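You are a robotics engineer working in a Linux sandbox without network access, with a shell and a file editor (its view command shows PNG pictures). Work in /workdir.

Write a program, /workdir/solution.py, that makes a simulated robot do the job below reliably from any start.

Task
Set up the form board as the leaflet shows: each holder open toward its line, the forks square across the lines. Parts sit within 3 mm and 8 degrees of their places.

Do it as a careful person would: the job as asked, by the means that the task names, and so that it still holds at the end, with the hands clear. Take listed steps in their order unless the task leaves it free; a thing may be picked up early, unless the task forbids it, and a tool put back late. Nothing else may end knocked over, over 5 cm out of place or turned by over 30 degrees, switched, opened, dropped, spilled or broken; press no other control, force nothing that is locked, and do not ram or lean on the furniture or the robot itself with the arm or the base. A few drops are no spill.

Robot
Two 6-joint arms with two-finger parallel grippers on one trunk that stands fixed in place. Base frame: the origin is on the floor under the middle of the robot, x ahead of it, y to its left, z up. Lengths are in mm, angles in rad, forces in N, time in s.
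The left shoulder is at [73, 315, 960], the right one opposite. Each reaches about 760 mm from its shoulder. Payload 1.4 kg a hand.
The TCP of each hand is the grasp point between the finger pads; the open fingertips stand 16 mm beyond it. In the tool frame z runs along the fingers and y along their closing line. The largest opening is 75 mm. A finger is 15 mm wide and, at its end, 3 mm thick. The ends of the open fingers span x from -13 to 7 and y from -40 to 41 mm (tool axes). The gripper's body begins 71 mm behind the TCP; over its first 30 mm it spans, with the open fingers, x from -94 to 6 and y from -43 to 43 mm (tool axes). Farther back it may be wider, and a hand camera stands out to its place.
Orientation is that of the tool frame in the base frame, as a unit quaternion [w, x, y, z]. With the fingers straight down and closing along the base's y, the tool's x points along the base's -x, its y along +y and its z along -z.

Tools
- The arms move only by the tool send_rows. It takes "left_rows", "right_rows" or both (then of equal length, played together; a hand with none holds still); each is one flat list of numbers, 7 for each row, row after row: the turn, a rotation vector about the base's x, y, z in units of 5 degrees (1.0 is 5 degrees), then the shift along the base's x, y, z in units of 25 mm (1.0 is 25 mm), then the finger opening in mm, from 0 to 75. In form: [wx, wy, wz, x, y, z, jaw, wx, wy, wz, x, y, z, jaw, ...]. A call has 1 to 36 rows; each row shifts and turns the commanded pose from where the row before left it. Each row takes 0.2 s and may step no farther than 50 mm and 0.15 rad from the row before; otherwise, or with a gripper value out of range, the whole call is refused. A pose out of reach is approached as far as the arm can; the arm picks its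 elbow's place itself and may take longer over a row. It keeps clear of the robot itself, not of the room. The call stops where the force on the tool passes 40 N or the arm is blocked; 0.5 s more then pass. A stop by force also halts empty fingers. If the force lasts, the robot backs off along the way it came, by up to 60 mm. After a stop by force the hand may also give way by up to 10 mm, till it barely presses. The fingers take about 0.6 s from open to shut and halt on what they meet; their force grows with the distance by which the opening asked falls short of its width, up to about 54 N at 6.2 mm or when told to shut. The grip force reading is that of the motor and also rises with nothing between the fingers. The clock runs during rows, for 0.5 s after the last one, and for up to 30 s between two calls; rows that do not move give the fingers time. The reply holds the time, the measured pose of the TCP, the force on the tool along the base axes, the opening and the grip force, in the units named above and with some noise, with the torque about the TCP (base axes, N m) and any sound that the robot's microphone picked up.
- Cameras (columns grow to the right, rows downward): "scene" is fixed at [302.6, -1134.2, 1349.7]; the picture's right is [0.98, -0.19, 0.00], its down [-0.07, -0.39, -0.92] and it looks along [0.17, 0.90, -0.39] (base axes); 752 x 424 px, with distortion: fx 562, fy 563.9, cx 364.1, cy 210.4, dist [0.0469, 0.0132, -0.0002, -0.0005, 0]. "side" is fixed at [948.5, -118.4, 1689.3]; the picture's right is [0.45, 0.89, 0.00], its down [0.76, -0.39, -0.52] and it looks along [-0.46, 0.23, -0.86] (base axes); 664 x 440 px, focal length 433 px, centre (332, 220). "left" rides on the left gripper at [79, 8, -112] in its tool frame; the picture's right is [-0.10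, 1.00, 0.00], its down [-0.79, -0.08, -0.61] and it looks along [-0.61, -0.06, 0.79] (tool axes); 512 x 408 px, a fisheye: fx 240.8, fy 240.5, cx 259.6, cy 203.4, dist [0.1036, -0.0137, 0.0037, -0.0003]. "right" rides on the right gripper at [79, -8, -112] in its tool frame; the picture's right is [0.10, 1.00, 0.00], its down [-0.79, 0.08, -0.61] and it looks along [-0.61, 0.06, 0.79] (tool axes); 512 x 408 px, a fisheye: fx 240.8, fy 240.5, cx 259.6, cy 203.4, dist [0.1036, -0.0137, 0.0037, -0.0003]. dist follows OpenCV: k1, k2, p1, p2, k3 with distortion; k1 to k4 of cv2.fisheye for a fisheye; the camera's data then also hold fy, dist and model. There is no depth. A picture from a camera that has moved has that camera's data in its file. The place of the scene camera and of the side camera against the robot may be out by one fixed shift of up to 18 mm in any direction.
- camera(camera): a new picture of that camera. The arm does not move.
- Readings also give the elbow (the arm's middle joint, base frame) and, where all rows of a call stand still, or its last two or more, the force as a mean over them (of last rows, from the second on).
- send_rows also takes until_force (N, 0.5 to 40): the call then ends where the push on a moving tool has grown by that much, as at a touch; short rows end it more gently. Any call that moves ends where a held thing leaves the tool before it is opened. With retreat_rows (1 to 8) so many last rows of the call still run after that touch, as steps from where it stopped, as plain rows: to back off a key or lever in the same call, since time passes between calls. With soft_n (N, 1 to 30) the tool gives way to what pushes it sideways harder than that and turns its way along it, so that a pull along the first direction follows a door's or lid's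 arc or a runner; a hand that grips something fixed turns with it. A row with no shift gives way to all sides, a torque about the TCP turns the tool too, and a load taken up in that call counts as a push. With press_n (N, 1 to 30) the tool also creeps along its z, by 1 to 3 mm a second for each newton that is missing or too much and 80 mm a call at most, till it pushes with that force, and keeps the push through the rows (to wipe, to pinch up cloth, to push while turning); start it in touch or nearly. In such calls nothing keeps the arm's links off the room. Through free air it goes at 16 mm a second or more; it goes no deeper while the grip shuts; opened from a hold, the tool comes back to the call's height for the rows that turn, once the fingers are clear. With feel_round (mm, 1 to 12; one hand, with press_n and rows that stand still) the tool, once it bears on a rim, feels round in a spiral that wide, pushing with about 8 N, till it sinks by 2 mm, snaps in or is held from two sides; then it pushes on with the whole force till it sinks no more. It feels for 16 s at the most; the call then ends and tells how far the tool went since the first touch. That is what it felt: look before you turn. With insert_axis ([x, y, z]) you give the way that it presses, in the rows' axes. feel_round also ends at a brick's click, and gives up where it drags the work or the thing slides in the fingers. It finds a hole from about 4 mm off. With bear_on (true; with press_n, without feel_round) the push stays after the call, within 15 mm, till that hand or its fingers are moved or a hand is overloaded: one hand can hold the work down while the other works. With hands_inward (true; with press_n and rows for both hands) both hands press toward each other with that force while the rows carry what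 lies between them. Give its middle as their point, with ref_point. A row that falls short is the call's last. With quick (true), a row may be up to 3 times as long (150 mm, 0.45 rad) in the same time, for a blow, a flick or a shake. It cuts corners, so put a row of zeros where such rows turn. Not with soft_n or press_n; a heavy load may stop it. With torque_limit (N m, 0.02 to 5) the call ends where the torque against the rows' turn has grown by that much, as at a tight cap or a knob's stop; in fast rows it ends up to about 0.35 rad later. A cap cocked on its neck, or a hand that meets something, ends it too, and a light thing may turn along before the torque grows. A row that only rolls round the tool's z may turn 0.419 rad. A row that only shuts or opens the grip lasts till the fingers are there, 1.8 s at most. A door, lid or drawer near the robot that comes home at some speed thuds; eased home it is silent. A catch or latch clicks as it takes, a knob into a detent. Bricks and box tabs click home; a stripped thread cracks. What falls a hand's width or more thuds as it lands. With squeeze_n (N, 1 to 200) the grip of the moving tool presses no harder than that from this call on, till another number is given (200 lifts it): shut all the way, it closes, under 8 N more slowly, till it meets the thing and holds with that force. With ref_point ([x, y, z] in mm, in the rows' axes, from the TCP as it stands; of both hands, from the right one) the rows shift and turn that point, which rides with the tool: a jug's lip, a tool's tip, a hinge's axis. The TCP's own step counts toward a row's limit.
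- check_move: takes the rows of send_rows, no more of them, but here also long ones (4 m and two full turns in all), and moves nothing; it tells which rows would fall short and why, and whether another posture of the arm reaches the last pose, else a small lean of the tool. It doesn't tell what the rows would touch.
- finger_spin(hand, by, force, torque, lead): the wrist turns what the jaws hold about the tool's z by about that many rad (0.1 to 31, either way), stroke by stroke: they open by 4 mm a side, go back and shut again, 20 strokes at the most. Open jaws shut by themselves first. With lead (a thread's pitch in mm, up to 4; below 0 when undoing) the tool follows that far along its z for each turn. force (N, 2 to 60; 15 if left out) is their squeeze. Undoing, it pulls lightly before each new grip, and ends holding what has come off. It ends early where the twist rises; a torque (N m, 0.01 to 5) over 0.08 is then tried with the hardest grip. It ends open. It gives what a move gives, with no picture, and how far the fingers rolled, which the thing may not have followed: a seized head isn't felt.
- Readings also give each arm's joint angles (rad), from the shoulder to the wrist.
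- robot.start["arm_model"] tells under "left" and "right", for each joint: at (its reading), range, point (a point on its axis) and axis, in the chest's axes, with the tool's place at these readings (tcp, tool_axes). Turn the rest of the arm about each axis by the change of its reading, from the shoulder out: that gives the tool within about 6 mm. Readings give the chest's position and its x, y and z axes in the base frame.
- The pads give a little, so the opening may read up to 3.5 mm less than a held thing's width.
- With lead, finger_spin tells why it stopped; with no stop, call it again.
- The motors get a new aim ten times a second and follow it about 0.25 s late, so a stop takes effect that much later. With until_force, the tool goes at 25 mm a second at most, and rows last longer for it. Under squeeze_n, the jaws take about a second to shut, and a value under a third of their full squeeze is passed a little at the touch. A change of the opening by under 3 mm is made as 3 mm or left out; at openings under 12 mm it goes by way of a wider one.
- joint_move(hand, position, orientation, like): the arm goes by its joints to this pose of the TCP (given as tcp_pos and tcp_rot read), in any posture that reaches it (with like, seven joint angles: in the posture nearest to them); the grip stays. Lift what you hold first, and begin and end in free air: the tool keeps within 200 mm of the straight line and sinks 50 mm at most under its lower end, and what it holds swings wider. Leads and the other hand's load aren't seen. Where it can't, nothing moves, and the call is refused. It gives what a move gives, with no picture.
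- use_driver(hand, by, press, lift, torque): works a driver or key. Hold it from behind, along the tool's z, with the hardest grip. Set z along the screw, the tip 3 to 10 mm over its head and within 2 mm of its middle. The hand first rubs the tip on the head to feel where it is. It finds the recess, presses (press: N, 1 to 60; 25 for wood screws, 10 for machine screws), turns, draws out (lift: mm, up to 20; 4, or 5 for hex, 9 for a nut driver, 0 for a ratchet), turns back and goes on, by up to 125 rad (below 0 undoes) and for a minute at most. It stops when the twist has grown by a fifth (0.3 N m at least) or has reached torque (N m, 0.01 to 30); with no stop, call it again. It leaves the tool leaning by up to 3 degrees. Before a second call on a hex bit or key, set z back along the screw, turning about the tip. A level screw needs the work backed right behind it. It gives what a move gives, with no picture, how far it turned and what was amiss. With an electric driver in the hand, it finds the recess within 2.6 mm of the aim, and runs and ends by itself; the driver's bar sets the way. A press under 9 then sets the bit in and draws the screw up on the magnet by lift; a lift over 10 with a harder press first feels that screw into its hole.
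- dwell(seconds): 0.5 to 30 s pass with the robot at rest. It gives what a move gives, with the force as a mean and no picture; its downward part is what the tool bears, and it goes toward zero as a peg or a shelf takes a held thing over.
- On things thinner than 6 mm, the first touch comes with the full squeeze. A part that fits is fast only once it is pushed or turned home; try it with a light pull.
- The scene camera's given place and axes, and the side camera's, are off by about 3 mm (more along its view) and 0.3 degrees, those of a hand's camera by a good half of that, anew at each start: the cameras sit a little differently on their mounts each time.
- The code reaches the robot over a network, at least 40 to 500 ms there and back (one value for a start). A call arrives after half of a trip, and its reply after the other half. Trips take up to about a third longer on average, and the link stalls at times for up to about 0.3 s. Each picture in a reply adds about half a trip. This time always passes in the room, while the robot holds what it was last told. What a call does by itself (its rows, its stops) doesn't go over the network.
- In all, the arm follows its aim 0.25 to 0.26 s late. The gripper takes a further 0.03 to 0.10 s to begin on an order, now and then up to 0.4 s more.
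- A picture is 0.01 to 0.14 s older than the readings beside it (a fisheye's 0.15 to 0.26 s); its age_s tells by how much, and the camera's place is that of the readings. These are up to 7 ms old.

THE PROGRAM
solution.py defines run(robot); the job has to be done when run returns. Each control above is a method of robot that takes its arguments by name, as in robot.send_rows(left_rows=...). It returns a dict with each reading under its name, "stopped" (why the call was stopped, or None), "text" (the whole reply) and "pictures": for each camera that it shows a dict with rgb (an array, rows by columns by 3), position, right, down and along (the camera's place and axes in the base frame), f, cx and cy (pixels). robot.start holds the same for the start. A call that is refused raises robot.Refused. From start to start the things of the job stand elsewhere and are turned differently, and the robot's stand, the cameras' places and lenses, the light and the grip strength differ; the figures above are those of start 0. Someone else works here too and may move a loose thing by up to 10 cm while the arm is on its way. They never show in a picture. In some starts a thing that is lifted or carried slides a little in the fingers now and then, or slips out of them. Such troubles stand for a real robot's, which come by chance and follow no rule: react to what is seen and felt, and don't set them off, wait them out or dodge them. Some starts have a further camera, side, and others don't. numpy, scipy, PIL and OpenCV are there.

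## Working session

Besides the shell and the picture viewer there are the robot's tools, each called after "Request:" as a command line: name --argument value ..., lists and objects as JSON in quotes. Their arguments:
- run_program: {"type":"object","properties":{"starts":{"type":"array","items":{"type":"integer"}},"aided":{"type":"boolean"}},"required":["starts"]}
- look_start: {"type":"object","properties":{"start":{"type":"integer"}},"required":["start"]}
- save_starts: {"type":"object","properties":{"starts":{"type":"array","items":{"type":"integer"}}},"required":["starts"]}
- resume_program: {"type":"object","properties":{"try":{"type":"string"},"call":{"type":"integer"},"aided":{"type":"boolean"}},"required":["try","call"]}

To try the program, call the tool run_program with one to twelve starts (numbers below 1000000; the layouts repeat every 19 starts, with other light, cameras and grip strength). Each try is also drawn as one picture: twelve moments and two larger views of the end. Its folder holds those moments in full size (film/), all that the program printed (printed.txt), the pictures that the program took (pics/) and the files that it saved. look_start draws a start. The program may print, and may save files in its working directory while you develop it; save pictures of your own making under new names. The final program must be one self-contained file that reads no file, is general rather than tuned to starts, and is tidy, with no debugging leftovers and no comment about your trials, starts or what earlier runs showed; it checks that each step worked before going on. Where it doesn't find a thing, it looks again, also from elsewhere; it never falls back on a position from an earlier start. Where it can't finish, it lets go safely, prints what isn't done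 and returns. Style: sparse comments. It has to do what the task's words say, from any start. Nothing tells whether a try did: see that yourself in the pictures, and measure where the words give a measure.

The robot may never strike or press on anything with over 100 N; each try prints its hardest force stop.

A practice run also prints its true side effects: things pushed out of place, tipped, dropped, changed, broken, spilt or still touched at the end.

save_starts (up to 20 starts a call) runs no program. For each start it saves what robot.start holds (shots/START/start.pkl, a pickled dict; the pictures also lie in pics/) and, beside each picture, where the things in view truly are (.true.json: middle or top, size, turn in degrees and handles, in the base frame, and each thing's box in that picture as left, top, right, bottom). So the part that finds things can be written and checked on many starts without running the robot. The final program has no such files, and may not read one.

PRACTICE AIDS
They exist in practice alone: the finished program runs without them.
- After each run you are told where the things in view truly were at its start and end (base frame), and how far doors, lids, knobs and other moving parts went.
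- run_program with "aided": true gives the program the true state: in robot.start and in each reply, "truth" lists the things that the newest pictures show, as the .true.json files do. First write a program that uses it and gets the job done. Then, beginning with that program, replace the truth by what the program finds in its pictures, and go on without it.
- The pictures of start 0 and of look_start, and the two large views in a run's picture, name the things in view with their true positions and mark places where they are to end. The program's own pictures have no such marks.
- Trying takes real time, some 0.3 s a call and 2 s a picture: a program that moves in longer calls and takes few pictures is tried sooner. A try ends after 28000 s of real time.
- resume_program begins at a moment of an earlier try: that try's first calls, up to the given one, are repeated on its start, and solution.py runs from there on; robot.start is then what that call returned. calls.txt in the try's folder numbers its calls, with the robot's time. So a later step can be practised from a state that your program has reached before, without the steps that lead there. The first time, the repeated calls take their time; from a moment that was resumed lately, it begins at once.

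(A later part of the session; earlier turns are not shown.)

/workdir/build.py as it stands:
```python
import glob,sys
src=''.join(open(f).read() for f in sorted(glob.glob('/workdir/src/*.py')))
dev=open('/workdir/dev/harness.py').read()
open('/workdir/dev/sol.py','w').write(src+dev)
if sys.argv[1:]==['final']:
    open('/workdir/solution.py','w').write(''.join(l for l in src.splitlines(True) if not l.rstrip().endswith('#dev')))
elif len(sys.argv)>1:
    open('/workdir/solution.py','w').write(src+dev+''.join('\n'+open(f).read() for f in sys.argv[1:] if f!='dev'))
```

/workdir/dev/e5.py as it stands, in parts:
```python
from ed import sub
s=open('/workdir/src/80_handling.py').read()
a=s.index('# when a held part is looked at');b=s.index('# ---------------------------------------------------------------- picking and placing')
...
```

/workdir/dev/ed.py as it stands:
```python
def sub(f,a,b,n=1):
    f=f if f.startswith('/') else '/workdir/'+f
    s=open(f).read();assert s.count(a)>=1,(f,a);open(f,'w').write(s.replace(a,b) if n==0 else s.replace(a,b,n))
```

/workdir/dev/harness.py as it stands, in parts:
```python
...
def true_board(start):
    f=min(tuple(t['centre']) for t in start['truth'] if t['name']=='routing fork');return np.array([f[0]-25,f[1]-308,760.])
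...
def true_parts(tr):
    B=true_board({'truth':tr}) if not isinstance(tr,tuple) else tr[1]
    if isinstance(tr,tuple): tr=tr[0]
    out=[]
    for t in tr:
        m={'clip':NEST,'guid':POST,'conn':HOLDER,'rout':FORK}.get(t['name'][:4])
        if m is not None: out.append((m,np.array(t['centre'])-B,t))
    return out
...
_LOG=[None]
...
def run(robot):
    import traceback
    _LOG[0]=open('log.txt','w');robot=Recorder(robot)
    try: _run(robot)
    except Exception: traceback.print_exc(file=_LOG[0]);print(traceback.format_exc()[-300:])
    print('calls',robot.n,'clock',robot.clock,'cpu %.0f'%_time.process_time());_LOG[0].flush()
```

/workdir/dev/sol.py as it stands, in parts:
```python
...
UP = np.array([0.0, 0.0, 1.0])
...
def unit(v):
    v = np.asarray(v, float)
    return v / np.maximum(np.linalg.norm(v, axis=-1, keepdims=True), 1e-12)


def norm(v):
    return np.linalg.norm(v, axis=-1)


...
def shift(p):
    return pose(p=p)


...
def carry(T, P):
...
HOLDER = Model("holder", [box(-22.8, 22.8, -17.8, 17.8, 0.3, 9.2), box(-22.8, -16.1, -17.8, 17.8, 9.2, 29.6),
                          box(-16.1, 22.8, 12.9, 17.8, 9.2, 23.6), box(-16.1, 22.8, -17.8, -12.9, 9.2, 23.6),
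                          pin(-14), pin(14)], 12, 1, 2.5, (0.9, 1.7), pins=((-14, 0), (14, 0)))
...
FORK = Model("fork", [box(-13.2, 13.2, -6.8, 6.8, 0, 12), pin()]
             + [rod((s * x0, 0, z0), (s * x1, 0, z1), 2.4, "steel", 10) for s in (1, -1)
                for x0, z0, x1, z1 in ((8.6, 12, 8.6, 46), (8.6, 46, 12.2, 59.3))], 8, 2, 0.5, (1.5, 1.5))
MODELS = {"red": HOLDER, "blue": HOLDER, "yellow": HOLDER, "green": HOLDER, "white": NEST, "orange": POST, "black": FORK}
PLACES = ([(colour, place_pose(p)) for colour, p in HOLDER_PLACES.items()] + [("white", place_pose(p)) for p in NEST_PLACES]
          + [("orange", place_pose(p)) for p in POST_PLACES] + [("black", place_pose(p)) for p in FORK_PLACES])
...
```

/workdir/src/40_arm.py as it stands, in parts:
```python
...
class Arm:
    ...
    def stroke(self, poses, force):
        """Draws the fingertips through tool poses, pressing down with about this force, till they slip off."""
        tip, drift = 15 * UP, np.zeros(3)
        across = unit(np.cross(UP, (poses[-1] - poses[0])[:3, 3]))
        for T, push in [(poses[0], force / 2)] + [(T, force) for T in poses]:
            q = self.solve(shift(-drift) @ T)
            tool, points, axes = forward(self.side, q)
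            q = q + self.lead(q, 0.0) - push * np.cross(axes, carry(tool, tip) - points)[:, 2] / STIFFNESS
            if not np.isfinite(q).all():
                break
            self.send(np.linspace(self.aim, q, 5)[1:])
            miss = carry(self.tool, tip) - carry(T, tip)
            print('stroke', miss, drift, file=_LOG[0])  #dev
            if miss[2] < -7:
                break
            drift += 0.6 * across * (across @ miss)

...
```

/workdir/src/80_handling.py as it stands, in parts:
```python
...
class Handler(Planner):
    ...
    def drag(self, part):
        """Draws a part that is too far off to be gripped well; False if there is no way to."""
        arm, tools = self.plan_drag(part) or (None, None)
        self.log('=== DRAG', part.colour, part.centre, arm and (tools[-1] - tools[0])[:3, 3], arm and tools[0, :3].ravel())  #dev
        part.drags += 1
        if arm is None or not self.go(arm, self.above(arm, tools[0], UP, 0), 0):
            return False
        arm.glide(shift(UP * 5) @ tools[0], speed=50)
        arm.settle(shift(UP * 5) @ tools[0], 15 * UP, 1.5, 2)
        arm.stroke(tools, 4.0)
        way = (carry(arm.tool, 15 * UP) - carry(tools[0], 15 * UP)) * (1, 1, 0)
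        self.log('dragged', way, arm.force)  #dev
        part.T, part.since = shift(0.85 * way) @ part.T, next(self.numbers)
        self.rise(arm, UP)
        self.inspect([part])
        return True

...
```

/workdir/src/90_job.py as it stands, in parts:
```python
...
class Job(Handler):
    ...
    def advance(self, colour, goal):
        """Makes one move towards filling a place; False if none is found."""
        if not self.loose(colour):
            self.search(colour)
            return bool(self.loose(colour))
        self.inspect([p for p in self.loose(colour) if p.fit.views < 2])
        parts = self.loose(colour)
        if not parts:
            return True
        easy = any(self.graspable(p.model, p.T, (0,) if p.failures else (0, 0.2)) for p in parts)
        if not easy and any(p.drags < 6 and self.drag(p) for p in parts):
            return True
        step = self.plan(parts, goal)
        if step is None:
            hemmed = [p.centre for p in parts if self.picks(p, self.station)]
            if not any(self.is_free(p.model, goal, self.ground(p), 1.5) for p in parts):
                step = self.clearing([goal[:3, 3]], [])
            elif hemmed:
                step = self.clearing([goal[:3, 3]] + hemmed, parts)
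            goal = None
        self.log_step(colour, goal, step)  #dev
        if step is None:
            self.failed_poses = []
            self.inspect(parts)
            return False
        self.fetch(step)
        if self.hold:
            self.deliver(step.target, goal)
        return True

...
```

Request:
run_program --starts '[30,49,68,87]' --aided true

```text
start 30: the program ran to its end; ended at 443 s after 181 calls; force stops 0; side effects: none; picture: runs/020_start30/film.png
truly, at the start (base frame, mm): clip nest middle [454.0, 416.0, 762.0], turned -32.0 degrees; clip nest middle [370.0, 150.0, 762.0], turned -167.0 degrees; guide post middle [531.0, 419.0, 776.0], turned 56.0 degrees; guide post middle [422.0, 364.0, 776.0], turned 169.0 degrees; guide post middle [510.0, 208.0, 776.0], turned -47.0 degrees; guide post middle [382.0, 251.0, 776.0], turned 98.0 degrees; routing fork middle [585.0, 312.0, 783.0], turned -90.0 degrees; routing fork middle [585.0, 258.0, 783.0], turned -90.0 degrees; routing fork middle [635.0, 312.0, 783.0], turned -90.0 degrees; routing fork middle [635.0, 258.0, 783.0], turned -90.0 degrees; routing fork middle [685.0, 312.0, 783.0], turned -90.0 degrees; connector holder middle [381.0, -306.0, 762.0], turned 53.0 degrees; connector holder middle [510.0, -317.0, 763.0], turned -23.0 degrees; connector holder middle [761.0, -109.0, 758.0], turned -97.0 degrees; connector holder middle [377.0, -222.0, 758.0], turned -36.0 degrees
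truly, at the end (base frame, mm): clip nest middle [454.0, 416.0, 762.0], turned -32.0 degrees; clip nest middle [370.0, 150.0, 762.0], turned -167.0 degrees; guide post middle [531.0, 419.0, 776.0], turned 56.0 degrees; guide post middle [422.0, 364.0, 776.0], turned 169.0 degrees; guide post middle [510.0, 208.0, 776.0], turned -47.0 degrees; guide post middle [382.0, 251.0, 776.0], turned 98.0 degrees; routing fork middle [585.0, 312.0, 783.0], turned -90.0 degrees; routing fork middle [585.0, 258.0, 783.0], turned -90.0 degrees; routing fork middle [635.0, 312.0, 783.0], turned -90.0 degrees; routing fork middle [635.0, 258.0, 783.0], turned -90.0 degrees; routing fork middle [685.0, 312.0, 783.0], turned -90.0 degrees; connector holder middle [381.0, -306.0, 762.0], turned 53.0 degrees; connector holder middle [510.0, -317.0, 763.0], turned -23.0 degrees; connector holder middle [470.0, -252.0, 768.0], turned -90.0 degrees; connector holder middle [377.0, -222.0, 758.0], turned -36.0 degrees
calls 181 clock 442.6 cpu 91

start 49: the program ran to its end; ended at 353 s after 140 calls; force stops 0; side effects: none; picture: runs/020_start49/film.png
truly, at the start (base frame, mm): clip nest middle [454.0, 416.0, 762.0], turned -32.0 degrees; clip nest middle [370.0, 150.0, 762.0], turned -167.0 degrees; guide post middle [531.0, 419.0, 776.0], turned 56.0 degrees; guide post middle [422.0, 364.0, 776.0], turned 169.0 degrees; guide post middle [510.0, 208.0, 776.0], turned -47.0 degrees; guide post middle [382.0, 251.0, 776.0], turned 98.0 degrees; routing fork middle [585.0, 312.0, 783.0], turned -90.0 degrees; routing fork middle [585.0, 258.0, 783.0], turned -90.0 degrees; routing fork middle [635.0, 312.0, 783.0], turned -90.0 degrees; routing fork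 middle [635.0, 258.0, 783.0], turned -90.0 degrees; routing fork middle [685.0, 312.0, 783.0], turned -90.0 degrees; connector holder middle [381.0, -306.0, 762.0], turned 53.0 degrees; connector holder middle [510.0, -317.0, 763.0], turned -23.0 degrees; connector holder middle [761.0, -109.0, 758.0], turned -97.0 degrees; connector holder middle [377.0, -222.0, 758.0], turned -36.0 degrees
truly, at the end (base frame, mm): clip nest middle [454.0, 416.0, 762.0], turned -32.0 degrees; clip nest middle [370.0, 150.0, 762.0], turned -167.0 degrees; guide post middle [531.0, 419.0, 776.0], turned 56.0 degrees; guide post middle [422.0, 364.0, 776.0], turned 169.0 degrees; guide post middle [510.0, 208.0, 776.0], turned -47.0 degrees; guide post middle [382.0, 251.0, 776.0], turned 98.0 degrees; routing fork middle [585.0, 312.0, 783.0], turned -90.0 degrees; routing fork middle [585.0, 258.0, 783.0], turned -90.0 degrees; routing fork middle [635.0, 312.0, 783.0], turned -90.0 degrees; routing fork middle [635.0, 258.0, 783.0], turned -90.0 degrees; routing fork middle [685.0, 312.0, 783.0], turned -90.0 degrees; connector holder middle [381.0, -306.0, 762.0], turned 53.0 degrees; connector holder middle [510.0, -317.0, 763.0], turned -23.0 degrees; connector holder middle [470.0, -252.0, 768.0], turned -91.0 degrees; connector holder middle [377.0, -222.0, 758.0], turned -36.0 degrees
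calls 140 clock 353.0 cpu 72

start 68: the program ran to its end; ended at 476 s after 186 calls; force stops 0; side effects: none; picture: runs/020_start68/film.png
truly, at the start (base frame, mm): clip nest middle [454.0, 416.0, 762.0], turned -32.0 degrees; clip nest middle [370.0, 150.0, 762.0], turned -167.0 degrees; guide post middle [531.0, 419.0, 776.0], turned 56.0 degrees; guide post middle [423.0, 364.0, 776.0], turned 169.0 degrees; guide post middle [510.0, 208.0, 776.0], turned -47.0 degrees; guide post middle [382.0, 251.0, 776.0], turned 98.0 degrees; routing fork middle [585.0, 312.0, 783.0], turned -90.0 degrees; routing fork middle [585.0, 258.0, 783.0], turned -90.0 degrees; routing fork middle [635.0, 312.0, 783.0], turned -90.0 degrees; routing fork middle [635.0, 258.0, 783.0], turned -90.0 degrees; routing fork middle [685.0, 312.0, 783.0], turned -90.0 degrees; connector holder middle [380.0, -306.0, 762.0], turned 53.0 degrees; connector holder middle [510.0, -317.0, 763.0], turned -23.0 degrees; connector holder middle [761.0, -110.0, 758.0], turned -97.0 degrees; connector holder middle [377.0, -222.0, 758.0], turned -36.0 degrees
truly, at the end (base frame, mm): clip nest middle [454.0, 416.0, 762.0], turned -32.0 degrees; clip nest middle [370.0, 150.0, 762.0], turned -167.0 degrees; guide post middle [531.0, 419.0, 776.0], turned 56.0 degrees; guide post middle [423.0, 364.0, 776.0], turned 169.0 degrees; guide post middle [510.0, 208.0, 776.0], turned -47.0 degrees; guide post middle [382.0, 251.0, 776.0], turned 98.0 degrees; routing fork middle [585.0, 312.0, 783.0], turned -90.0 degrees; routing fork middle [585.0, 258.0, 783.0], turned -90.0 degrees; routing fork middle [635.0, 312.0, 783.0], turned -90.0 degrees; routing fork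 middle [635.0, 258.0, 783.0], turned -90.0 degrees; routing fork middle [685.0, 312.0, 783.0], turned -90.0 degrees; connector holder middle [380.0, -306.0, 762.0], turned 53.0 degrees; connector holder middle [510.0, -317.0, 763.0], turned -23.0 degrees; connector holder middle [470.0, -252.0, 768.0], turned -90.0 degrees; connector holder middle [377.0, -222.0, 758.0], turned -36.0 degrees
calls 186 clock 476.0 cpu 99

start 87: the program ran to its end; ended at 391 s after 158 calls; force stops 0; side effects: none; picture: runs/020_start87/film.png
truly, at the start (base frame, mm): clip nest middle [454.0, 416.0, 762.0], turned -32.0 degrees; clip nest middle [370.0, 150.0, 762.0], turned -167.0 degrees; guide post middle [531.0, 419.0, 776.0], turned 56.0 degrees; guide post middle [423.0, 364.0, 776.0], turned 169.0 degrees; guide post middle [510.0, 208.0, 776.0], turned -47.0 degrees; guide post middle [382.0, 251.0, 776.0], turned 98.0 degrees; routing fork middle [585.0, 312.0, 783.0], turned -90.0 degrees; routing fork middle [585.0, 258.0, 783.0], turned -90.0 degrees; routing fork middle [635.0, 312.0, 783.0], turned -90.0 degrees; routing fork middle [635.0, 258.0, 783.0], turned -90.0 degrees; routing fork middle [685.0, 312.0, 783.0], turned -90.0 degrees; connector holder middle [380.0, -306.0, 762.0], turned 53.0 degrees; connector holder middle [510.0, -317.0, 763.0], turned -23.0 degrees; connector holder middle [761.0, -110.0, 758.0], turned -97.0 degrees; connector holder middle [377.0, -222.0, 758.0], turned -36.0 degrees
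truly, at the end (base frame, mm): clip nest middle [454.0, 416.0, 762.0], turned -32.0 degrees; clip nest middle [370.0, 150.0, 762.0], turned -167.0 degrees; guide post middle [531.0, 419.0, 776.0], turned 56.0 degrees; guide post middle [423.0, 364.0, 776.0], turned 169.0 degrees; guide post middle [510.0, 208.0, 776.0], turned -47.0 degrees; guide post middle [382.0, 251.0, 776.0], turned 98.0 degrees; routing fork middle [585.0, 312.0, 783.0], turned -90.0 degrees; routing fork middle [585.0, 258.0, 783.0], turned -90.0 degrees; routing fork middle [635.0, 312.0, 783.0], turned -90.0 degrees; routing fork middle [635.0, 258.0, 783.0], turned -90.0 degrees; routing fork middle [685.0, 312.0, 783.0], turned -90.0 degrees; connector holder middle [380.0, -306.0, 762.0], turned 53.0 degrees; connector holder middle [510.0, -317.0, 763.0], turned -23.0 degrees; connector holder middle [470.0, -252.0, 768.0], turned -90.0 degrees; connector holder middle [377.0, -222.0, 758.0], turned -36.0 degrees
calls 158 clock 390.9 cpu 73
```

```bash
cd /workdir && for d in runs/020_*; do echo "## $d"; grep -E "===|dragged|inspected yellow|gripped|TROUBLE|stroke" $d/log.txt | awk '/^stroke/{printf "%s ", $0; next}{print}' | sed -E 's/stroke \[ *([-0-9.]+) +([-0-9.]+) +([-0-9.]+) *\] \[[^]]*\]/(\1 \3)/g; s/ +/ /g' | cut -c1-215 | head -22; done
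```

```text
## runs/020_start30
[45] inspected yellow [204.4 -59.8 -2.1] tilt 88 yaw 82.9 [1.01 0.65 0.53 0.12 3. ] err [-0.8 -0.3 -0.2] tilt 88/90 dyaw -0.1 
[45] === DRAG yellow [204.41 -59.83 -2.08] [-25.93 -56.69 0. ] [ 0.42 -0.53 0.74 198.1 -0.89 -0.39 0.22 -48.14 0.18 -0.75 -0.64 27.87]
(-1.3 2.88) (-0.61 3.76) (3.56 3.93) (4.15 3.58) (5.91 2.61) (6.73 4.2) (7.82 3.39) [56] dragged [-17.91 -44.03 0. ] [6.1 3.5 1.8]
[61] inspected yellow [ 190. -103.9 -1.9] tilt 88 yaw 84.5 [1.14 0.74 0.58 0.09 2. ] err [-0.2 -0.5 -0. ] tilt 88/90 dyaw 0.5 
[61] === DRAG yellow [ 190.01 -103.9 -1.9 ] [-13.35 -96.84 0. ] [ -0.18 0.64 0.75 184.7 0.98 0.07 0.18 -95.59 0.06 0.77 -0.64 28.18]
(-2.64 0.75) (-2.42 0.97) (0.61 2.48) (1.44 0.86) (2.73 0.84) (3.78 1.66) (2.85 1.8) (2.83 0.68) (3. 1.39) (1.84 1.63) [74] dragged [-11.24 -82.47 0. ] [1.2 2.5 3.2]
[79] inspected yellow [ 182.7 -179. -1.9] tilt 89 yaw -102.1 [1.02 0.61 0.6 0.01 2. ] err [-0.4 -0.2 0. ] tilt 89/90 dyaw 178.9 
[79] === yellow [ 182 -179 -1] tilt 89 right cost 34.8 tool tilt 48 grasp at [ 0. -9. 7.] dir [0. 0.7 0.7] y [-1. 0. 0.] RELAY [-150. -434. -2.] t 221 cpu 62
[81] === yellow [ 186 -178 -1] tilt 89 right cost 32.2 tool tilt 48 grasp at [0. 9. 7.] dir [-0. -0.7 0.7] y [ 1. -0. 0.] RELAY [ -53. -188. 18.] t 228 cpu 63
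[87] gripped 46.7 of 45.6
[94] inspected yellow [ 186.8 -180.5 -2. ] tilt 89 yaw -104.8 [1.06 0.65 0.58 0.02 2. ] err [-0.2 -0.4 -0.1] tilt 89/90 dyaw 179.2 
[94] === DRAG yellow [ 186.83 -180.52 -1.98] [ -11.46 -108.98 0. ] [ -0.07 0.7 0.71 179.41 1. 0.01 0.09 -170.21 0.06 0.72 -0.7 28.61]
(-2.96 0.37) (-2.27 -0.26) (-0.46 -0.22) (4.25 0.39) (3.98 0.43) (2.36 0.36) (1.69 0.27) (1.8 0.22) (3.25 0.73) (2.12 0.51) [107] dragged [ -9.25 -94.49 0. ] [7.3 0.7 4.1]
[112] inspected yellow [ 179.2 -260.5 -1.8] tilt 88 yaw 69.4 [0.92 0.54 0.57 0.03 2. ] err [ 0.3 -0.1 0. ] tilt 88/90 dyaw -0.6 
[112] === yellow [ 179 -260 -1] tilt 88 right cost 27.2 tool tilt 47 grasp at [0. 9. 7.] dir [-0. -0.7 0.7] y [ 1. -0. 0.] RELAY [-168. -455. -2.] t 287 cpu 70
[114] === DRAG yellow [ 179.08 -260.72 -2.2 ] [-27.16 -31.51 0. ] [ 0.06 -0.69 0.72 177.63 -1. -0.08 0.01 -247.77 0.06 -0.72 -0.7 28.49]
(-3.79 0.67) (-4.09 -0.81) (5.75 -0.27) (7.41 -0.1) (7.58 -0.79) [123] dragged [-19.59 -20.88 -0. ] [5.2 0.9 3.6]
[128] inspected yellow [ 170.9 -267.1 -1.7] tilt 89 yaw 71.8 [1.11 0.64 0.69 0.1 2. ] err [-1.1 0.2 0.2] tilt 89/90 dyaw -0.2 
[128] === DRAG yellow [ 170.86 -267.07 -1.72] [-19.95 -26.02 -0. ] [ 0.06 0.75 0.66 169.58 1. -0.08 -0. -257.75 0.05 0.66 -0.75 29.86]
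(-3.51 0.1) (-2.96 0.04) (4.34 0.2) (6.91 -0.86) (9.11 0.41) [137] dragged [-10.84 -14.47 0. ] [6.9 0.3 2. ]
[142] inspected yellow [ 163.5 -280.8 -1.3] tilt 88 yaw 70.1 [0.98 0.56 0.61 0.04 2. ] err [-0.4 0.6 0.5] tilt 88/90 dyaw 0.1 
[142] === yellow [ 163 -280 -1] tilt 88 right cost 9.5 tool tilt 47 grasp at [0. 9. 7.] dir [-0. -0.7 0.7] y [ 1. -0. 0.] RELAY [-110. -52. 18.] t 350 cpu 74
## runs/020_start49
[37] inspected yellow [204.5 -59.9 -2. ] tilt 88 yaw 82.5 [1.09 0.72 0.57 0.1 2. ] err [-0.7 -0.3 -0.1] tilt 88/90 dyaw -0.5 
[37] === DRAG yellow [204.51 -59.85 -2.02] [-25.92 -56.7 0. ] [ 0.42 -0.53 0.74 198.45 -0.89 -0.39 0.22 -48.2 0.18 -0.75 -0.64 27.9 ]
(-2.78 1.) (-1.44 0.73) (3.19 1.16) (2.92 0.78) (5.2 2.08) (5.48 1.27) (7.44 1.24) [49] dragged [-18.28 -44.38 0. ] [7.4 4. 1.2]
[54] inspected yellow [ 189.9 -103.7 -2.1] tilt 89 yaw 83.1 [1.17 0.76 0.59 0.15 2. ] err [-0.3 -0.2 -0.2] tilt 89/90 dyaw -0.9 
[54] === DRAG yellow [ 189.92 -103.66 -2.09] [-12.93 -93.9 0. ] [ -0.18 0.64 0.75 182.55 0.98 0.07 0.18 -95.21 0.06 0.77 -0.64 27.93]
(-3.31 0.98) (-2.84 0.12) (0.51 0.95) (2.91 0.95) (1.53 0.07) (3.64 0.63) (3.65 0.74) (4.59 1.16) (3.24 0.9) [67] dragged [ -9.43 -79.57 0. ] [7.7 1.9 2.4]
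[72] inspected yellow [ 184.4 -170.4 -1.9] tilt 89 yaw 78.1 [1.06 0.68 0.6 0.1 2. ] err [-0.7 -0.6 -0. ] tilt 89/90 dyaw -0.9 
[72] === yellow [ 184 -170 -1] tilt 89 right cost 32.2 tool tilt 47 grasp at [0. 9. 7.] dir [-0. -0.7 0.7] y [ 1. -0. 0.] RELAY [-130. -458. -2.] t 203 cpu 56
[77] gripped 46.4 of 45.6
[84] inspected yellow [ 191.5 -168.4 -2. ] tilt 89 yaw 91.1 [1.04 0.64 0.55 0.1 2. ] err [-0.7 -0.5 -0.1] tilt 89/90 dyaw -0.9 
[84] === DRAG yellow [ 191.5 -168.37 -2. ] [ -17.26 -108.12 0. ] [ -0.09 0.64 0.76 184.53 0.99 0.01 0.11 -158.72 0.06 0.77 -0.64 27.98]
(-2.92 -0.34) (-2.98 -0.92) (0.82 0.22) (3.07 -0.49) (3.45 -0.37) (3.62 -0.19) (2.78 0.12) (3.35 -0.27) (3.98 1.22) (3.39 0.69) [96] dragged [-13.75 -94.23 0. ] [6.1 0.1 2.4]
[101] inspected yellow [ 181.5 -256.7 -1.7] tilt 88 yaw 86.3 [1. 0.59 0.64 0.1 2. ] err [-0.7 -0.4 0.2] tilt 88/90 dyaw -0.7 
[101] === yellow [ 181 -256 -1] tilt 88 right cost 9.6 tool tilt 47 grasp at [0. 9. 7.] dir [-0. -0.7 0.7] y [ 1. -0. 0.] RELAY [-109. -35. 18.] t 261 cpu 63
[107] gripped 45.2 of 45.6
[108] hold gripped w 45.2 stay [-0.1 -0.3 0. ] alt [7.7 2.3 1.1] gain 0.09 of 0.73 err [-1.4 0.2 0.8] tilt 89/90 dyaw -0.3
[120] inspected yellow [-115.1 -25.3 18. ] tilt 89 yaw -151.7 [1.13 0.69 0.67 0.1 2. ] err [-0.1 -1. -0.1] tilt 89/90 dyaw 0.3 
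[120] === yellow [-115 -25 17] tilt 89 right cost 2.8 tool tilt 37 grasp at [ 0. 9. 12.] dir [-0. -0.8 -0.6] y [ 1. -0. 0.] DIRECT [ -90. -202. 0.] t 301 cpu 67
[125] gripped 45.2 of 45.6
[126] hold gripped w 45.2 stay [0. 0. 0.1] alt [-0. -0. 0.1] gain 0.01 of 1.08 err [-0.1 -0.6 -0.3] tilt 89/90 dyaw -0.4
[139] inspected yellow [ -90. -201.7 11.7] tilt 0 yaw 88.7 [1.09 0.61 0.75 0.19 2. ] err [-0. 0.3 -0.5] tilt 0/0 dyaw -0.3 SITS
## runs/020_start68
[59] inspected yellow [204.4 -60.2 -1.9] tilt 88 yaw 83.0 [1.07 0.63 0.65 0.06 2. ] err [-0.7 0.3 -0. ] tilt 88/90 dyaw 0.0 
[59] === DRAG yellow [204.43 -60.18 -1.89] [-26.31 -56.75 0. ] [ -0.14 0.66 0.74 199.61 0.97 -0.04 0.22 -52.97 0.18 0.75 -0.64 27.97]
(-3.06 0.33) (0.22 0.45) (1.47 0.86) (1.86 0.32) (3.54 0.84) (5.1 -0.57) (6.54 0.45) [70] dragged [-19.56 -44.88 0. ] [7.4 2.5 2.3]
[75] inspected yellow [ 189.2 -101.2 -1.9] tilt 88 yaw 80.7 [1.04 0.66 0.59 0.05 2. ] err [-0.9 0.5 -0. ] tilt 88/90 dyaw -0.3 
[75] === DRAG yellow [ 189.24 -101.22 -1.89] [-11.83 -88.08 0. ] [ -0.19 0.64 0.75 182.2 0.98 0.07 0.18 -92.87 0.06 0.77 -0.64 28.15]
(-2.87 -1.7) (-2.47 -0.62) (-0.64 -0.95) (0.87 -1.62) (2.17 -0.58) (2.44 -0.54) (2.86 -1.2) (4.03 -1.7) (2.76 0.3) [88] dragged [ -8.81 -71.3 0. ] [8.4 2.3 1.2]
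[93] inspected yellow [ 184.7 -166.3 -2. ] tilt 89 yaw 76.7 [0.99 0.64 0.6 0.07 2. ] err [-0.4 0.7 -0.1] tilt 89/90 dyaw -0.3 
[93] === yellow [ 184 -166 -2] tilt 89 right cost 15.2 tool tilt 47 grasp at [0. 9. 7.] dir [-0. -0.7 0.7] y [ 1. -0. 0.] RELAY [ -49. -196. 18.] t 261 cpu 71
[95] === yellow [ 185 -167 -3] tilt 90 right cost 32.2 tool tilt 48 grasp at [ 0. 9. 12.] dir [-0. -0.7 0.7] y [ 1. -0. 0.] RELAY [-119. -432. -2.] t 267 cpu 72
[101] inspected yellow [ 184.6 -166.6 -1.7] tilt 89 yaw 77.0 [1.21 0.75 0.65 0.1 2. ] err [-0.5 0.3 0.2] tilt 89/90 dyaw 0.0 
[101] === yellow [ 184 -166 -1] tilt 89 right cost 32.3 tool tilt 49 grasp at [ 0. 9. 12.] dir [-0. -0.7 0.7] y [ 1. -0. 0.] RELAY [-149. -448. -2.] t 285 cpu 75
[107] gripped 46.6 of 45.6
[114] inspected yellow [ 188.2 -164. -1.5] tilt 88 yaw 75.3 [1.1 0.69 0.59 0.12 2. ] err [-0.9 0.1 0.3] tilt 88/90 dyaw -0.7 
[114] === DRAG yellow [ 188.17 -164. -1.52] [ -16.61 -108.38 0. ] [ -0.1 0.7 0.71 179.65 0.99 0.03 0.11 -152.98 0.06 0.72 -0.7 29.25]
(-3.13 -1.96) (-3.08 -1.47) (-0.48 -1.2) (3.15 -0.75) (2.45 -1.03) (1.16 -2.81) (2.1 -2.98) (4.61 -1.46) (4.38 -1.49) (4.4 -1.33) [127] dragged [-12.08 -95.49 -0. ] [6.5 0.4 1.4]
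[132] inspected yellow [ 181.2 -247.8 -1.9] tilt 89 yaw 70.1 [1.01 0.62 0.56 0.07 2. ] err [ 0.3 -0.4 0. ] tilt 89/90 dyaw -0.9 
[132] === DRAG yellow [ 181.21 -247.85 -1.91] [-29.66 -41. 0. ] [ 0.03 0.7 0.72 179.45 1. -0.06 0.02 -238.71 0.06 0.72 -0.7 28.74]
(-4.46 -1.5) (-3.7 -0.86) (3.95 -0.88) (6.22 -0.76) (7.01 -0.26) (8.45 -0.57) [142] dragged [-21.21 -33.17 -0. ] [9. 0.6 1.9]
[147] inspected yellow [ 172.7 -259.2 -1.2] tilt 88 yaw 71.4 [0.95 0.57 0.57 0.11 2. ] err [-0.3 0.2 0.7] tilt 88/90 dyaw 1.4 
[147] === yellow [ 172 -259 -1] tilt 88 right cost 27.0 tool tilt 47 grasp at [0. 9. 7.] dir [-0. -0.7 0.7] y [ 1. -0. 0.] RELAY [-98. -93. 18.] t 375 cpu 85
[152] gripped 45.4 of 45.6
[153] hold gripped w 45.4 stay [ 0.2 -0.7 -0.3] alt [7.8 1. 0.6] gain 0.12 of 0.61 err [-1.5 0.1 0.3] tilt 90/90 dyaw 0.5
## runs/020_start87
[39] inspected yellow [204.6 -60.4 -1.9] tilt 88 yaw 83.2 [1.07 0.69 0.52 0.15 2. ] err [-0.6 0.1 0. ] tilt 88/90 dyaw 0.2 
[39] === DRAG yellow [204.58 -60.42 -1.86] [-25.99 -56.66 0. ] [ 0.42 -0.53 0.74 198.27 -0.89 -0.39 0.22 -48.82 0.18 -0.75 -0.64 28.16]
(0.61 -0.31) (-0.4 -0.18) (0.06 1.56) (1.95 1.47) (5.15 0.31) (6.57 0.81) (6.38 1.05) [48] dragged [-19.42 -44.45 0. ] [7.7 4.6 1.5]
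[53] inspected yellow [ 187.5 -104.1 -1.9] tilt 88 yaw 84.3 [1.04 0.65 0.56 0.02 2. ] err [ 0.3 0.3 -0. ] tilt 88/90 dyaw -1.7 
[53] === DRAG yellow [ 187.5 -104.11 -1.86] [-10.93 -79.24 -0. ] [ -0.18 0.64 0.75 182.14 0.98 0.07 0.18 -95.82 0.06 0.77 -0.64 28.24]
(-2.4 -1.05) (-2.07 -1.19) (-0.61 -1.87) (1.41 -0.61) (2.04 -1.87) (3.6 -0.26) (2.78 -0.48) (2.33 -0.9) [64] dragged [ -8.36 -62.42 -0. ] [3.1 2.5 2.4]
[69] inspected yellow [ 182. -161.5 -1.7] tilt 89 yaw 80.4 [1.06 0.67 0.6 0.08 2. ] err [-0.1 0.2 0.2] tilt 89/90 dyaw -0.6 
[69] === yellow [ 182 -161 -1] tilt 89 right cost 31.5 tool tilt 48 grasp at [0. 9. 7.] dir [-0. -0.7 0.7] y [ 1. -0. 0.] RELAY [-144. -443. -2.] t 197 cpu 55
[75] gripped 46.2 of 45.6
[82] inspected yellow [ 190.4 -158.4 -2.2] tilt 88 yaw 95.7 [1.1 0.73 0.57 0.06 2. ] err [-0.7 0.2 -0.3] tilt 88/90 dyaw -1.3 
[82] === DRAG yellow [ 190.43 -158.42 -2.2 ] [ -15.09 -108.31 0. ] [ 0.21 -0.61 0.76 181.7 -0.98 -0.18 0.12 -144.84 0.06 -0.77 -0.64 27.81]
(-2.78 -0.44) (-2.55 -0.71) (-0.11 -0.48) (5.35 0.47) (4.42 -0.11) (3.31 -0.13) (5.06 0.48) (1.32 -0.7) (1.84 -1.01) (2.65 0.19) [94] dragged [-12.29 -93.58 0. ] [6.3 1.3 1.2]
[99] inspected yellow [ 179.6 -250.6 -1.6] tilt 87 yaw -81.7 [0.99 0.62 0.67 0.05 2. ] err [-0.6 -0.2 0.2] tilt 87/90 dyaw -179.7 
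[99] === yellow [ 179 -250 -1] tilt 87 right cost 27.1 tool tilt 48 grasp at [ 0. -9. 7.] dir [0. 0.7 0.7] y [-1. 0. 0.] RELAY [-149. -421. -2.] t 258 cpu 61
[105] gripped 45.3 of 45.6
[106] hold gripped w 45.3 stay [-0.2 -0.8 -0.3] alt [ 1.2 -0.8 0.3] gain 0.02 of 0.94 err [-1.2 -0.5 0.3] tilt 89/90 dyaw 179.6
[118] inspected yellow [-136.7 -433.2 -2. ] tilt 88 yaw 40.5 [1.08 0.65 0.67 0.18 2. ] err [ 0.6 -0. -0.1] tilt 88/90 dyaw -0.5 
[118] === yellow [-136 -433 -1] tilt 88 right cost 6.6 tool tilt 20 grasp at [ 0. 0. 12.] dir [-0. -0.9 -0.4] y [ 1. -0. 0.] DIRECT [ -90. -202. 0.] t 295 cpu 64
[120] === yellow [-136 -433 -1] tilt 89 right cost 9.4 tool tilt 29 grasp at [ 0. 13. 12.] dir [-0.5 -0.9 0. ] y [-0. -0. -1.] RELAY [-89. 17. 23.] t 300 cpu 65
[125] gripped 23.4 of 23.3
[126] hold gripped w 23.4 stay [0.1 0.7 0.6] alt [6.9 1.9 2. ] gain 0.12 of 0.73 err [ 0.2 -0.2 0.2] tilt 89/90 dyaw 0.1
[138] inspected yellow [-90.9 6.2 22.6] tilt 90 yaw -109.4 [1.06 0.61 0.72 0.25 2. ] err [ 0.4 0.2 -0.4] tilt 90/90 dyaw -168.4 
```

```bash
cd /workdir/dev && cat > e11.py <<'EOF'
from ed import sub
A='src/40_arm.py';J='src/90_job.py'
sub(A,"        across = unit(np.cross(UP, (poses[-1] - poses[0])[:3, 3]))\n","")
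sub(A,"            print('stroke', miss, drift, file=_LOG[0])  #dev\n","")
sub(A,"drift += 0.6 * across * (across @ miss)","drift = np.clip(drift + miss * (0.5, 0.5, 0), -18, 18)")
sub(J,'(0,) if p.failures else (0, 0.2)','(0,) if p.drags or p.failures else (0, 0.2)')
sub('src/80_handling.py','shift(0.85 * way)','shift(0.9 * way)')
sub('dev/harness.py',"    print('calls',robot.n,","""    if 'truth' in robot.start:
        tr=robot.camera(camera='scene')['truth'];TP=true_parts((tr,true_board(robot.start)));worst=[0,0];bad=[]
        for c,T in PLACES:
            m=MODELS[c];L=[x for x in TP if x[0] is m]
            _,ct,t=min(L,key=lambda x:norm(x[1]-carry(T,m.middle)));e=norm(ct-carry(T,m.middle));yaw=np.degrees(np.arctan2(T[1,0],T[0,0]))
            a=max(abs({HOLDER:(yaw-t['yaw'])%360-180,FORK:(yaw-t['yaw'])%180-90}.get(m,0)),t['tilt']);worst=np.maximum(worst,[e,a])
            if e>2.5 or a>6: bad.append((c,T[:2,3].tolist(),round(e,1),round(a)))
        print('VERDICT','BAD %s'%bad if bad else 'ok',worst,file=_LOG[0]);print('VERDICT','BAD %s'%bad if bad else 'ok',worst)
    print('calls',robot.n,""")
EOF
python3 e11.py && cd .. && python3 build.py dev && cat > dev/ev.sh <<'EOF'
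#!/bin/bash
# notable events of a batch
for d in /workdir/runs/$1_*; do echo "## $(basename $d) layout $(( ${d##*start} % 19 )) steps $(grep -c '===' $d/log.txt)"; grep -E "DRAG|NO STEP|TROUBLE|no way|no room|replanned|SLID|missed|pushed|CLEAR|VERDICT|Error|stock [0-9]+ \{'" $d/log.txt | sed -E 's/ +/ /g' | cut -c1-${3:-150} | head -${2:-14}; done
EOF
chmod +x dev/ev.sh
```

```text
(no output)
```

Request:
run_program --starts '[106,111,115,122,128,136]' --aided true

```text
start 106: the program ran to its end; ended at 1817 s after 628 calls; force stops 0; side effects: none; picture: runs/021_start106/film.png
truly, at the start (base frame, mm): clip nest middle [454.0, 416.0, 762.0], turned -32.0 degrees; clip nest middle [370.0, 150.0, 762.0], turned -167.0 degrees; guide post middle [531.0, 419.0, 776.0], turned 56.0 degrees; guide post middle [422.0, 364.0, 776.0], turned 169.0 degrees; guide post middle [510.0, 208.0, 776.0], turned -47.0 degrees; guide post middle [382.0, 251.0, 776.0], turned 98.0 degrees; routing fork middle [585.0, 312.0, 783.0], turned -90.0 degrees; routing fork middle [585.0, 258.0, 783.0], turned -90.0 degrees; routing fork middle [635.0, 312.0, 783.0], turned -90.0 degrees; routing fork middle [635.0, 258.0, 783.0], turned -90.0 degrees; routing fork middle [685.0, 312.0, 783.0], turned -90.0 degrees; connector holder middle [381.0, -306.0, 762.0], turned 53.0 degrees; connector holder middle [510.0, -317.0, 763.0], turned -23.0 degrees; connector holder middle [761.0, -109.0, 758.0], turned -97.0 degrees; connector holder middle [377.0, -222.0, 758.0], turned -36.0 degrees
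truly, at the end (base frame, mm): clip nest middle [470.0, -198.0, 768.0], turned -28.0 degrees; clip nest middle [560.0, -28.0, 768.0], turned 114.0 degrees; guide post middle [585.0, 44.0, 782.0], turned 142.0 degrees; guide post middle [505.0, -111.0, 782.0], turned -120.0 degrees; guide post middle [533.0, -62.0, 782.0], turned -166.0 degrees; guide post middle [589.0, -158.0, 782.0], turned 5.0 degrees; routing fork middle [626.0, 20.0, 783.0], turned 1.0 degrees; routing fork middle [595.0, -205.0, 783.0], turned -45.0 degrees; routing fork middle [560.0, 90.0, 783.0], turned -90.0 degrees; routing fork middle [560.0, -125.0, 783.0], turned -90.0 degrees; routing fork middle [470.0, -155.0, 783.0], turned -89.0 degrees; connector holder middle [560.0, 150.0, 768.0], turned 90.0 degrees; connector holder middle [678.0, 20.0, 768.0], turned 0.0 degrees; connector holder middle [471.0, -252.0, 768.0], turned -90.0 degrees; connector holder middle [640.0, -250.0, 768.0], turned -45.0 degrees
VERDICT ok [1.02 1.  ]
calls 628 clock 1816.3 cpu 366

start 111: the program ran to its end; ended at 878 s after 333 calls; force stops 0; side effects: none; picture: runs/021_start111/film.png
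truly, at the start (base frame, mm): clip nest middle [285.0, 362.0, 753.0], turned -169.0 degrees; clip nest middle [223.0, 139.0, 762.0], turned 120.0 degrees; guide post middle [419.0, 533.0, 749.0], turned 92.0 degrees; guide post middle [694.0, 467.0, 776.0], turned -158.0 degrees; guide post middle [246.0, 522.0, 777.0], turned 121.0 degrees; guide post middle [229.0, 199.0, 776.0], turned -119.0 degrees; routing fork middle [435.0, 462.0, 783.0], turned -90.0 degrees; routing fork middle [435.0, 408.0, 783.0], turned -90.0 degrees; routing fork middle [485.0, 462.0, 783.0], turned -90.0 degrees; routing fork middle [485.0, 408.0, 783.0], turned -90.0 degrees; routing fork middle [535.0, 462.0, 783.0], turned -90.0 degrees; connector holder middle [270.0, -328.0, 762.0], turned -74.0 degrees; connector holder middle [609.0, -115.0, 758.0], turned 80.0 degrees; connector holder middle [507.0, -317.0, 758.0], turned 154.0 degrees; connector holder middle [420.0, -312.0, 762.0], turned -177.0 degrees
truly, at the end (base frame, mm): clip nest middle [320.0, -48.0, 768.0], turned 20.0 degrees; clip nest middle [410.0, 122.0, 768.0], turned 76.0 degrees; guide post middle [355.0, 39.0, 782.0], turned -164.0 degrees; guide post middle [383.0, 88.0, 782.0], turned -172.0 degrees; guide post middle [439.0, -8.0, 782.0], turned 89.0 degrees; guide post middle [435.0, 194.0, 782.0], turned -43.0 degrees; routing fork middle [410.0, 25.0, 783.0], turned -90.0 degrees; routing fork middle [445.0, -55.0, 783.0], turned 135.0 degrees; routing fork middle [410.0, 240.0, 783.0], turned -90.0 degrees; routing fork middle [476.0, 170.0, 783.0], turned 179.0 degrees; routing fork middle [320.0, -5.0, 783.0], turned -90.0 degrees; connector holder middle [410.0, 300.0, 768.0], turned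 89.0 degrees; connector holder middle [528.0, 170.0, 768.0], turned 0.0 degrees; connector holder middle [320.0, -102.0, 768.0], turned -91.0 degrees; connector holder middle [490.0, -100.0, 768.0], turned -45.0 degrees
VERDICT ok [0.4 1. ]
calls 333 clock 877.7 cpu 176

start 115: the program ran to its end; ended at 971 s after 341 calls; force stops 0; side effects: none; picture: runs/021_start115/film.png
truly, at the start (base frame, mm): clip nest middle [386.0, 362.0, 762.0], turned -42.0 degrees; clip nest middle [467.0, 330.0, 762.0], turned -110.0 degrees; guide post middle [233.0, 186.0, 776.0], turned 87.0 degrees; guide post middle [707.0, 108.0, 776.0], turned -157.0 degrees; guide post middle [617.0, 113.0, 776.0], turned -49.0 degrees; guide post middle [614.0, 166.0, 776.0], turned 83.0 degrees; routing fork middle [435.0, 262.0, 783.0], turned -90.0 degrees; routing fork middle [435.0, 208.0, 783.0], turned -90.0 degrees; routing fork middle [485.0, 262.0, 783.0], turned -90.0 degrees; routing fork middle [485.0, 208.0, 783.0], turned -90.0 degrees; routing fork middle [535.0, 262.0, 783.0], turned -90.0 degrees; connector holder middle [257.0, -539.0, 762.0], turned -3.0 degrees; connector holder middle [244.0, -375.0, 762.0], turned 107.0 degrees; connector holder middle [583.0, -302.0, 763.0], turned 126.0 degrees; connector holder middle [340.0, -489.0, 758.0], turned 107.0 degrees
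truly, at the end (base frame, mm): clip nest middle [320.0, -248.0, 768.0], turned -51.0 degrees; clip nest middle [410.0, -78.0, 768.0], turned -110.0 degrees; guide post middle [439.0, -208.0, 782.0], turned -148.0 degrees; guide post middle [355.0, -161.0, 782.0], turned -144.0 degrees; guide post middle [435.0, -6.0, 782.0], turned 152.0 degrees; guide post middle [383.0, -112.0, 782.0], turned 50.0 degrees; routing fork middle [410.0, -175.0, 783.0], turned -90.0 degrees; routing fork middle [445.0, -255.0, 783.0], turned -46.0 degrees; routing fork middle [320.0, -205.0, 783.0], turned -90.0 degrees; routing fork middle [476.0, -30.0, 783.0], turned -180.0 degrees; routing fork middle [410.0, 40.0, 783.0], turned -90.0 degrees; connector holder middle [410.0, 100.0, 768.0], turned 90.0 degrees; connector holder middle [528.0, -30.0, 768.0], turned 0.0 degrees; connector holder middle [320.0, -302.0, 768.0], turned -90.0 degrees; connector holder middle [490.0, -300.0, 768.0], turned -45.0 degrees
VERDICT ok [0.4 1. ]
calls 341 clock 970.0 cpu 168

start 122: the program ran to its end; ended at 870 s after 320 calls; force stops 0; side effects: none; picture: runs/021_start122/film.png
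truly, at the start (base frame, mm): clip nest middle [270.0, 357.0, 752.0], turned 60.0 degrees; clip nest middle [462.0, 210.0, 762.0], turned 157.0 degrees; guide post middle [546.0, 209.0, 776.0], turned 25.0 degrees; guide post middle [594.0, 343.0, 780.0], turned 175.0 degrees; guide post middle [336.0, 211.0, 777.0], turned -75.0 degrees; guide post middle [663.0, 186.0, 776.0], turned 157.0 degrees; routing fork middle [485.0, 312.0, 783.0], turned -90.0 degrees; routing fork middle [485.0, 258.0, 783.0], turned -90.0 degrees; routing fork middle [535.0, 312.0, 783.0], turned -90.0 degrees; routing fork middle [535.0, 258.0, 783.0], turned -90.0 degrees; routing fork middle [585.0, 312.0, 783.0], turned -90.0 degrees; connector holder middle [616.0, -437.0, 762.0], turned -3.0 degrees; connector holder middle [387.0, -309.0, 768.0], turned 35.0 degrees; connector holder middle [458.0, -459.0, 762.0], turned -178.0 degrees; connector holder middle [510.0, -310.0, 767.0], turned 78.0 degrees
truly, at the end (base frame, mm): clip nest middle [370.0, -198.0, 768.0], turned -134.0 degrees; clip nest middle [460.0, -28.0, 768.0], turned -124.0 degrees; guide post middle [485.0, 44.0, 782.0], turned -154.0 degrees; guide post middle [433.0, -62.0, 782.0], turned -95.0 degrees; guide post middle [489.0, -158.0, 782.0], turned 8.0 degrees; guide post middle [405.0, -111.0, 782.0], turned 130.0 degrees; routing fork middle [526.0, 20.0, 783.0], turned -1.0 degrees; routing fork middle [460.0, 90.0, 783.0], turned -90.0 degrees; routing fork middle [460.0, -125.0, 783.0], turned -90.0 degrees; routing fork middle [495.0, -205.0, 783.0], turned -46.0 degrees; routing fork middle [370.0, -155.0, 783.0], turned -90.0 degrees; connector holder middle [460.0, 150.0, 768.0],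 turned 90.0 degrees; connector holder middle [578.0, 20.0, 768.0], turned 0.0 degrees; connector holder middle [370.0, -252.0, 768.0], turned -90.0 degrees; connector holder middle [540.0, -250.0, 768.0], turned -45.0 degrees
VERDICT ok [0.4 1. ]
calls 320 clock 869.4 cpu 174

start 128: the program ran to its end; ended at 1149 s after 408 calls; force stops 0; side effects: none; picture: runs/021_start128/film.png
truly, at the start (base frame, mm): clip nest middle [531.0, 312.0, 753.0], turned 20.0 degrees; clip nest middle [469.0, 312.0, 753.0], turned 90.0 degrees; guide post middle [720.0, 443.0, 776.0], turned -142.0 degrees; guide post middle [341.0, 175.0, 776.0], turned -32.0 degrees; guide post middle [410.0, 310.0, 767.0], turned -93.0 degrees; guide post middle [532.0, 551.0, 776.0], turned -22.0 degrees; routing fork middle [535.0, 412.0, 783.0], turned -90.0 degrees; routing fork middle [535.0, 358.0, 783.0], turned -90.0 degrees; routing fork middle [585.0, 412.0, 783.0], turned -90.0 degrees; routing fork middle [585.0, 358.0, 783.0], turned -90.0 degrees; routing fork middle [635.0, 412.0, 783.0], turned -90.0 degrees; connector holder middle [572.0, -218.0, 767.0], turned -121.0 degrees; connector holder middle [453.0, -414.0, 762.0], turned 144.0 degrees; connector holder middle [737.0, -281.0, 762.0], turned 135.0 degrees; connector holder middle [474.0, -346.0, 762.0], turned -90.0 degrees
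truly, at the end (base frame, mm): clip nest middle [420.0, -98.0, 768.0], turned -74.0 degrees; clip nest middle [510.0, 72.0, 768.0], turned 46.0 degrees; guide post middle [455.0, -11.0, 782.0], turned -112.0 degrees; guide post middle [539.0, -58.0, 782.0], turned -59.0 degrees; guide post middle [483.0, 38.0, 782.0], turned 30.0 degrees; guide post middle [535.0, 144.0, 782.0], turned -70.0 degrees; routing fork middle [576.0, 120.0, 783.0], turned 180.0 degrees; routing fork middle [545.0, -105.0, 783.0], turned -45.0 degrees; routing fork middle [510.0, -25.0, 783.0], turned -90.0 degrees; routing fork middle [510.0, 190.0, 783.0], turned -90.0 degrees; routing fork middle [420.0, -55.0, 783.0], turned -90.0 degrees; connector holder middle [510.0, 250.0, 768.0], turned 90.0 degrees; connector holder middle [628.0, 120.0, 768.0], turned 0.0 degrees; connector holder middle [420.0, -152.0, 768.0], turned -90.0 degrees; connector holder middle [590.0, -150.0, 768.0], turned -45.0 degrees
VERDICT ok [0.4 0. ]
calls 408 clock 1148.5 cpu 197

start 136: the program ran to its end; ended at 970 s after 355 calls; force stops 0; side effects: none; picture: runs/021_start136/film.png
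truly, at the start (base frame, mm): clip nest middle [714.0, 158.0, 762.0], turned 51.0 degrees; clip nest middle [744.0, 338.0, 762.0], turned -105.0 degrees; guide post middle [279.0, 144.0, 776.0], turned 62.0 degrees; guide post middle [351.0, 450.0, 777.0], turned 137.0 degrees; guide post middle [670.0, 231.0, 776.0], turned -15.0 degrees; guide post middle [443.0, 223.0, 760.0], turned -23.0 degrees; routing fork middle [485.0, 312.0, 783.0], turned -90.0 degrees; routing fork middle [485.0, 258.0, 783.0], turned -90.0 degrees; routing fork middle [535.0, 312.0, 783.0], turned -90.0 degrees; routing fork middle [535.0, 258.0, 783.0], turned -90.0 degrees; routing fork middle [585.0, 312.0, 783.0], turned -90.0 degrees; connector holder middle [477.0, -307.0, 758.0], turned -1.0 degrees; connector holder middle [302.0, -312.0, 758.0], turned -172.0 degrees; connector holder middle [289.0, -447.0, 762.0], turned 60.0 degrees; connector holder middle [377.0, -491.0, 762.0], turned -26.0 degrees
truly, at the end (base frame, mm): clip nest middle [460.0, -28.0, 768.0], turned 59.0 degrees; clip nest middle [370.0, -198.0, 768.0], turned -100.0 degrees; guide post middle [489.0, -158.0, 782.0], turned -160.0 degrees; guide post middle [485.0, 44.0, 782.0], turned -65.0 degrees; guide post middle [433.0, -62.0, 782.0], turned -15.0 degrees; guide post middle [405.0, -111.0, 782.0], turned -82.0 degrees; routing fork middle [526.0, 20.0, 783.0], turned 0.0 degrees; routing fork middle [460.0, 90.0, 783.0], turned -90.0 degrees; routing fork middle [460.0, -125.0, 783.0], turned -90.0 degrees; routing fork middle [495.0, -205.0, 783.0], turned -45.0 degrees; routing fork middle [370.0, -155.0, 783.0], turned -90.0 degrees; connector holder middle [460.0, 150.0, 768.0],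 turned 90.0 degrees; connector holder middle [578.0, 21.0, 768.0], turned 0.0 degrees; connector holder middle [370.0, -252.0, 768.0], turned -90.0 degrees; connector holder middle [540.0, -250.0, 768.0], turned -45.0 degrees
VERDICT ok [1.02 0.  ]
calls 355 clock 969.9 cpu 167
```

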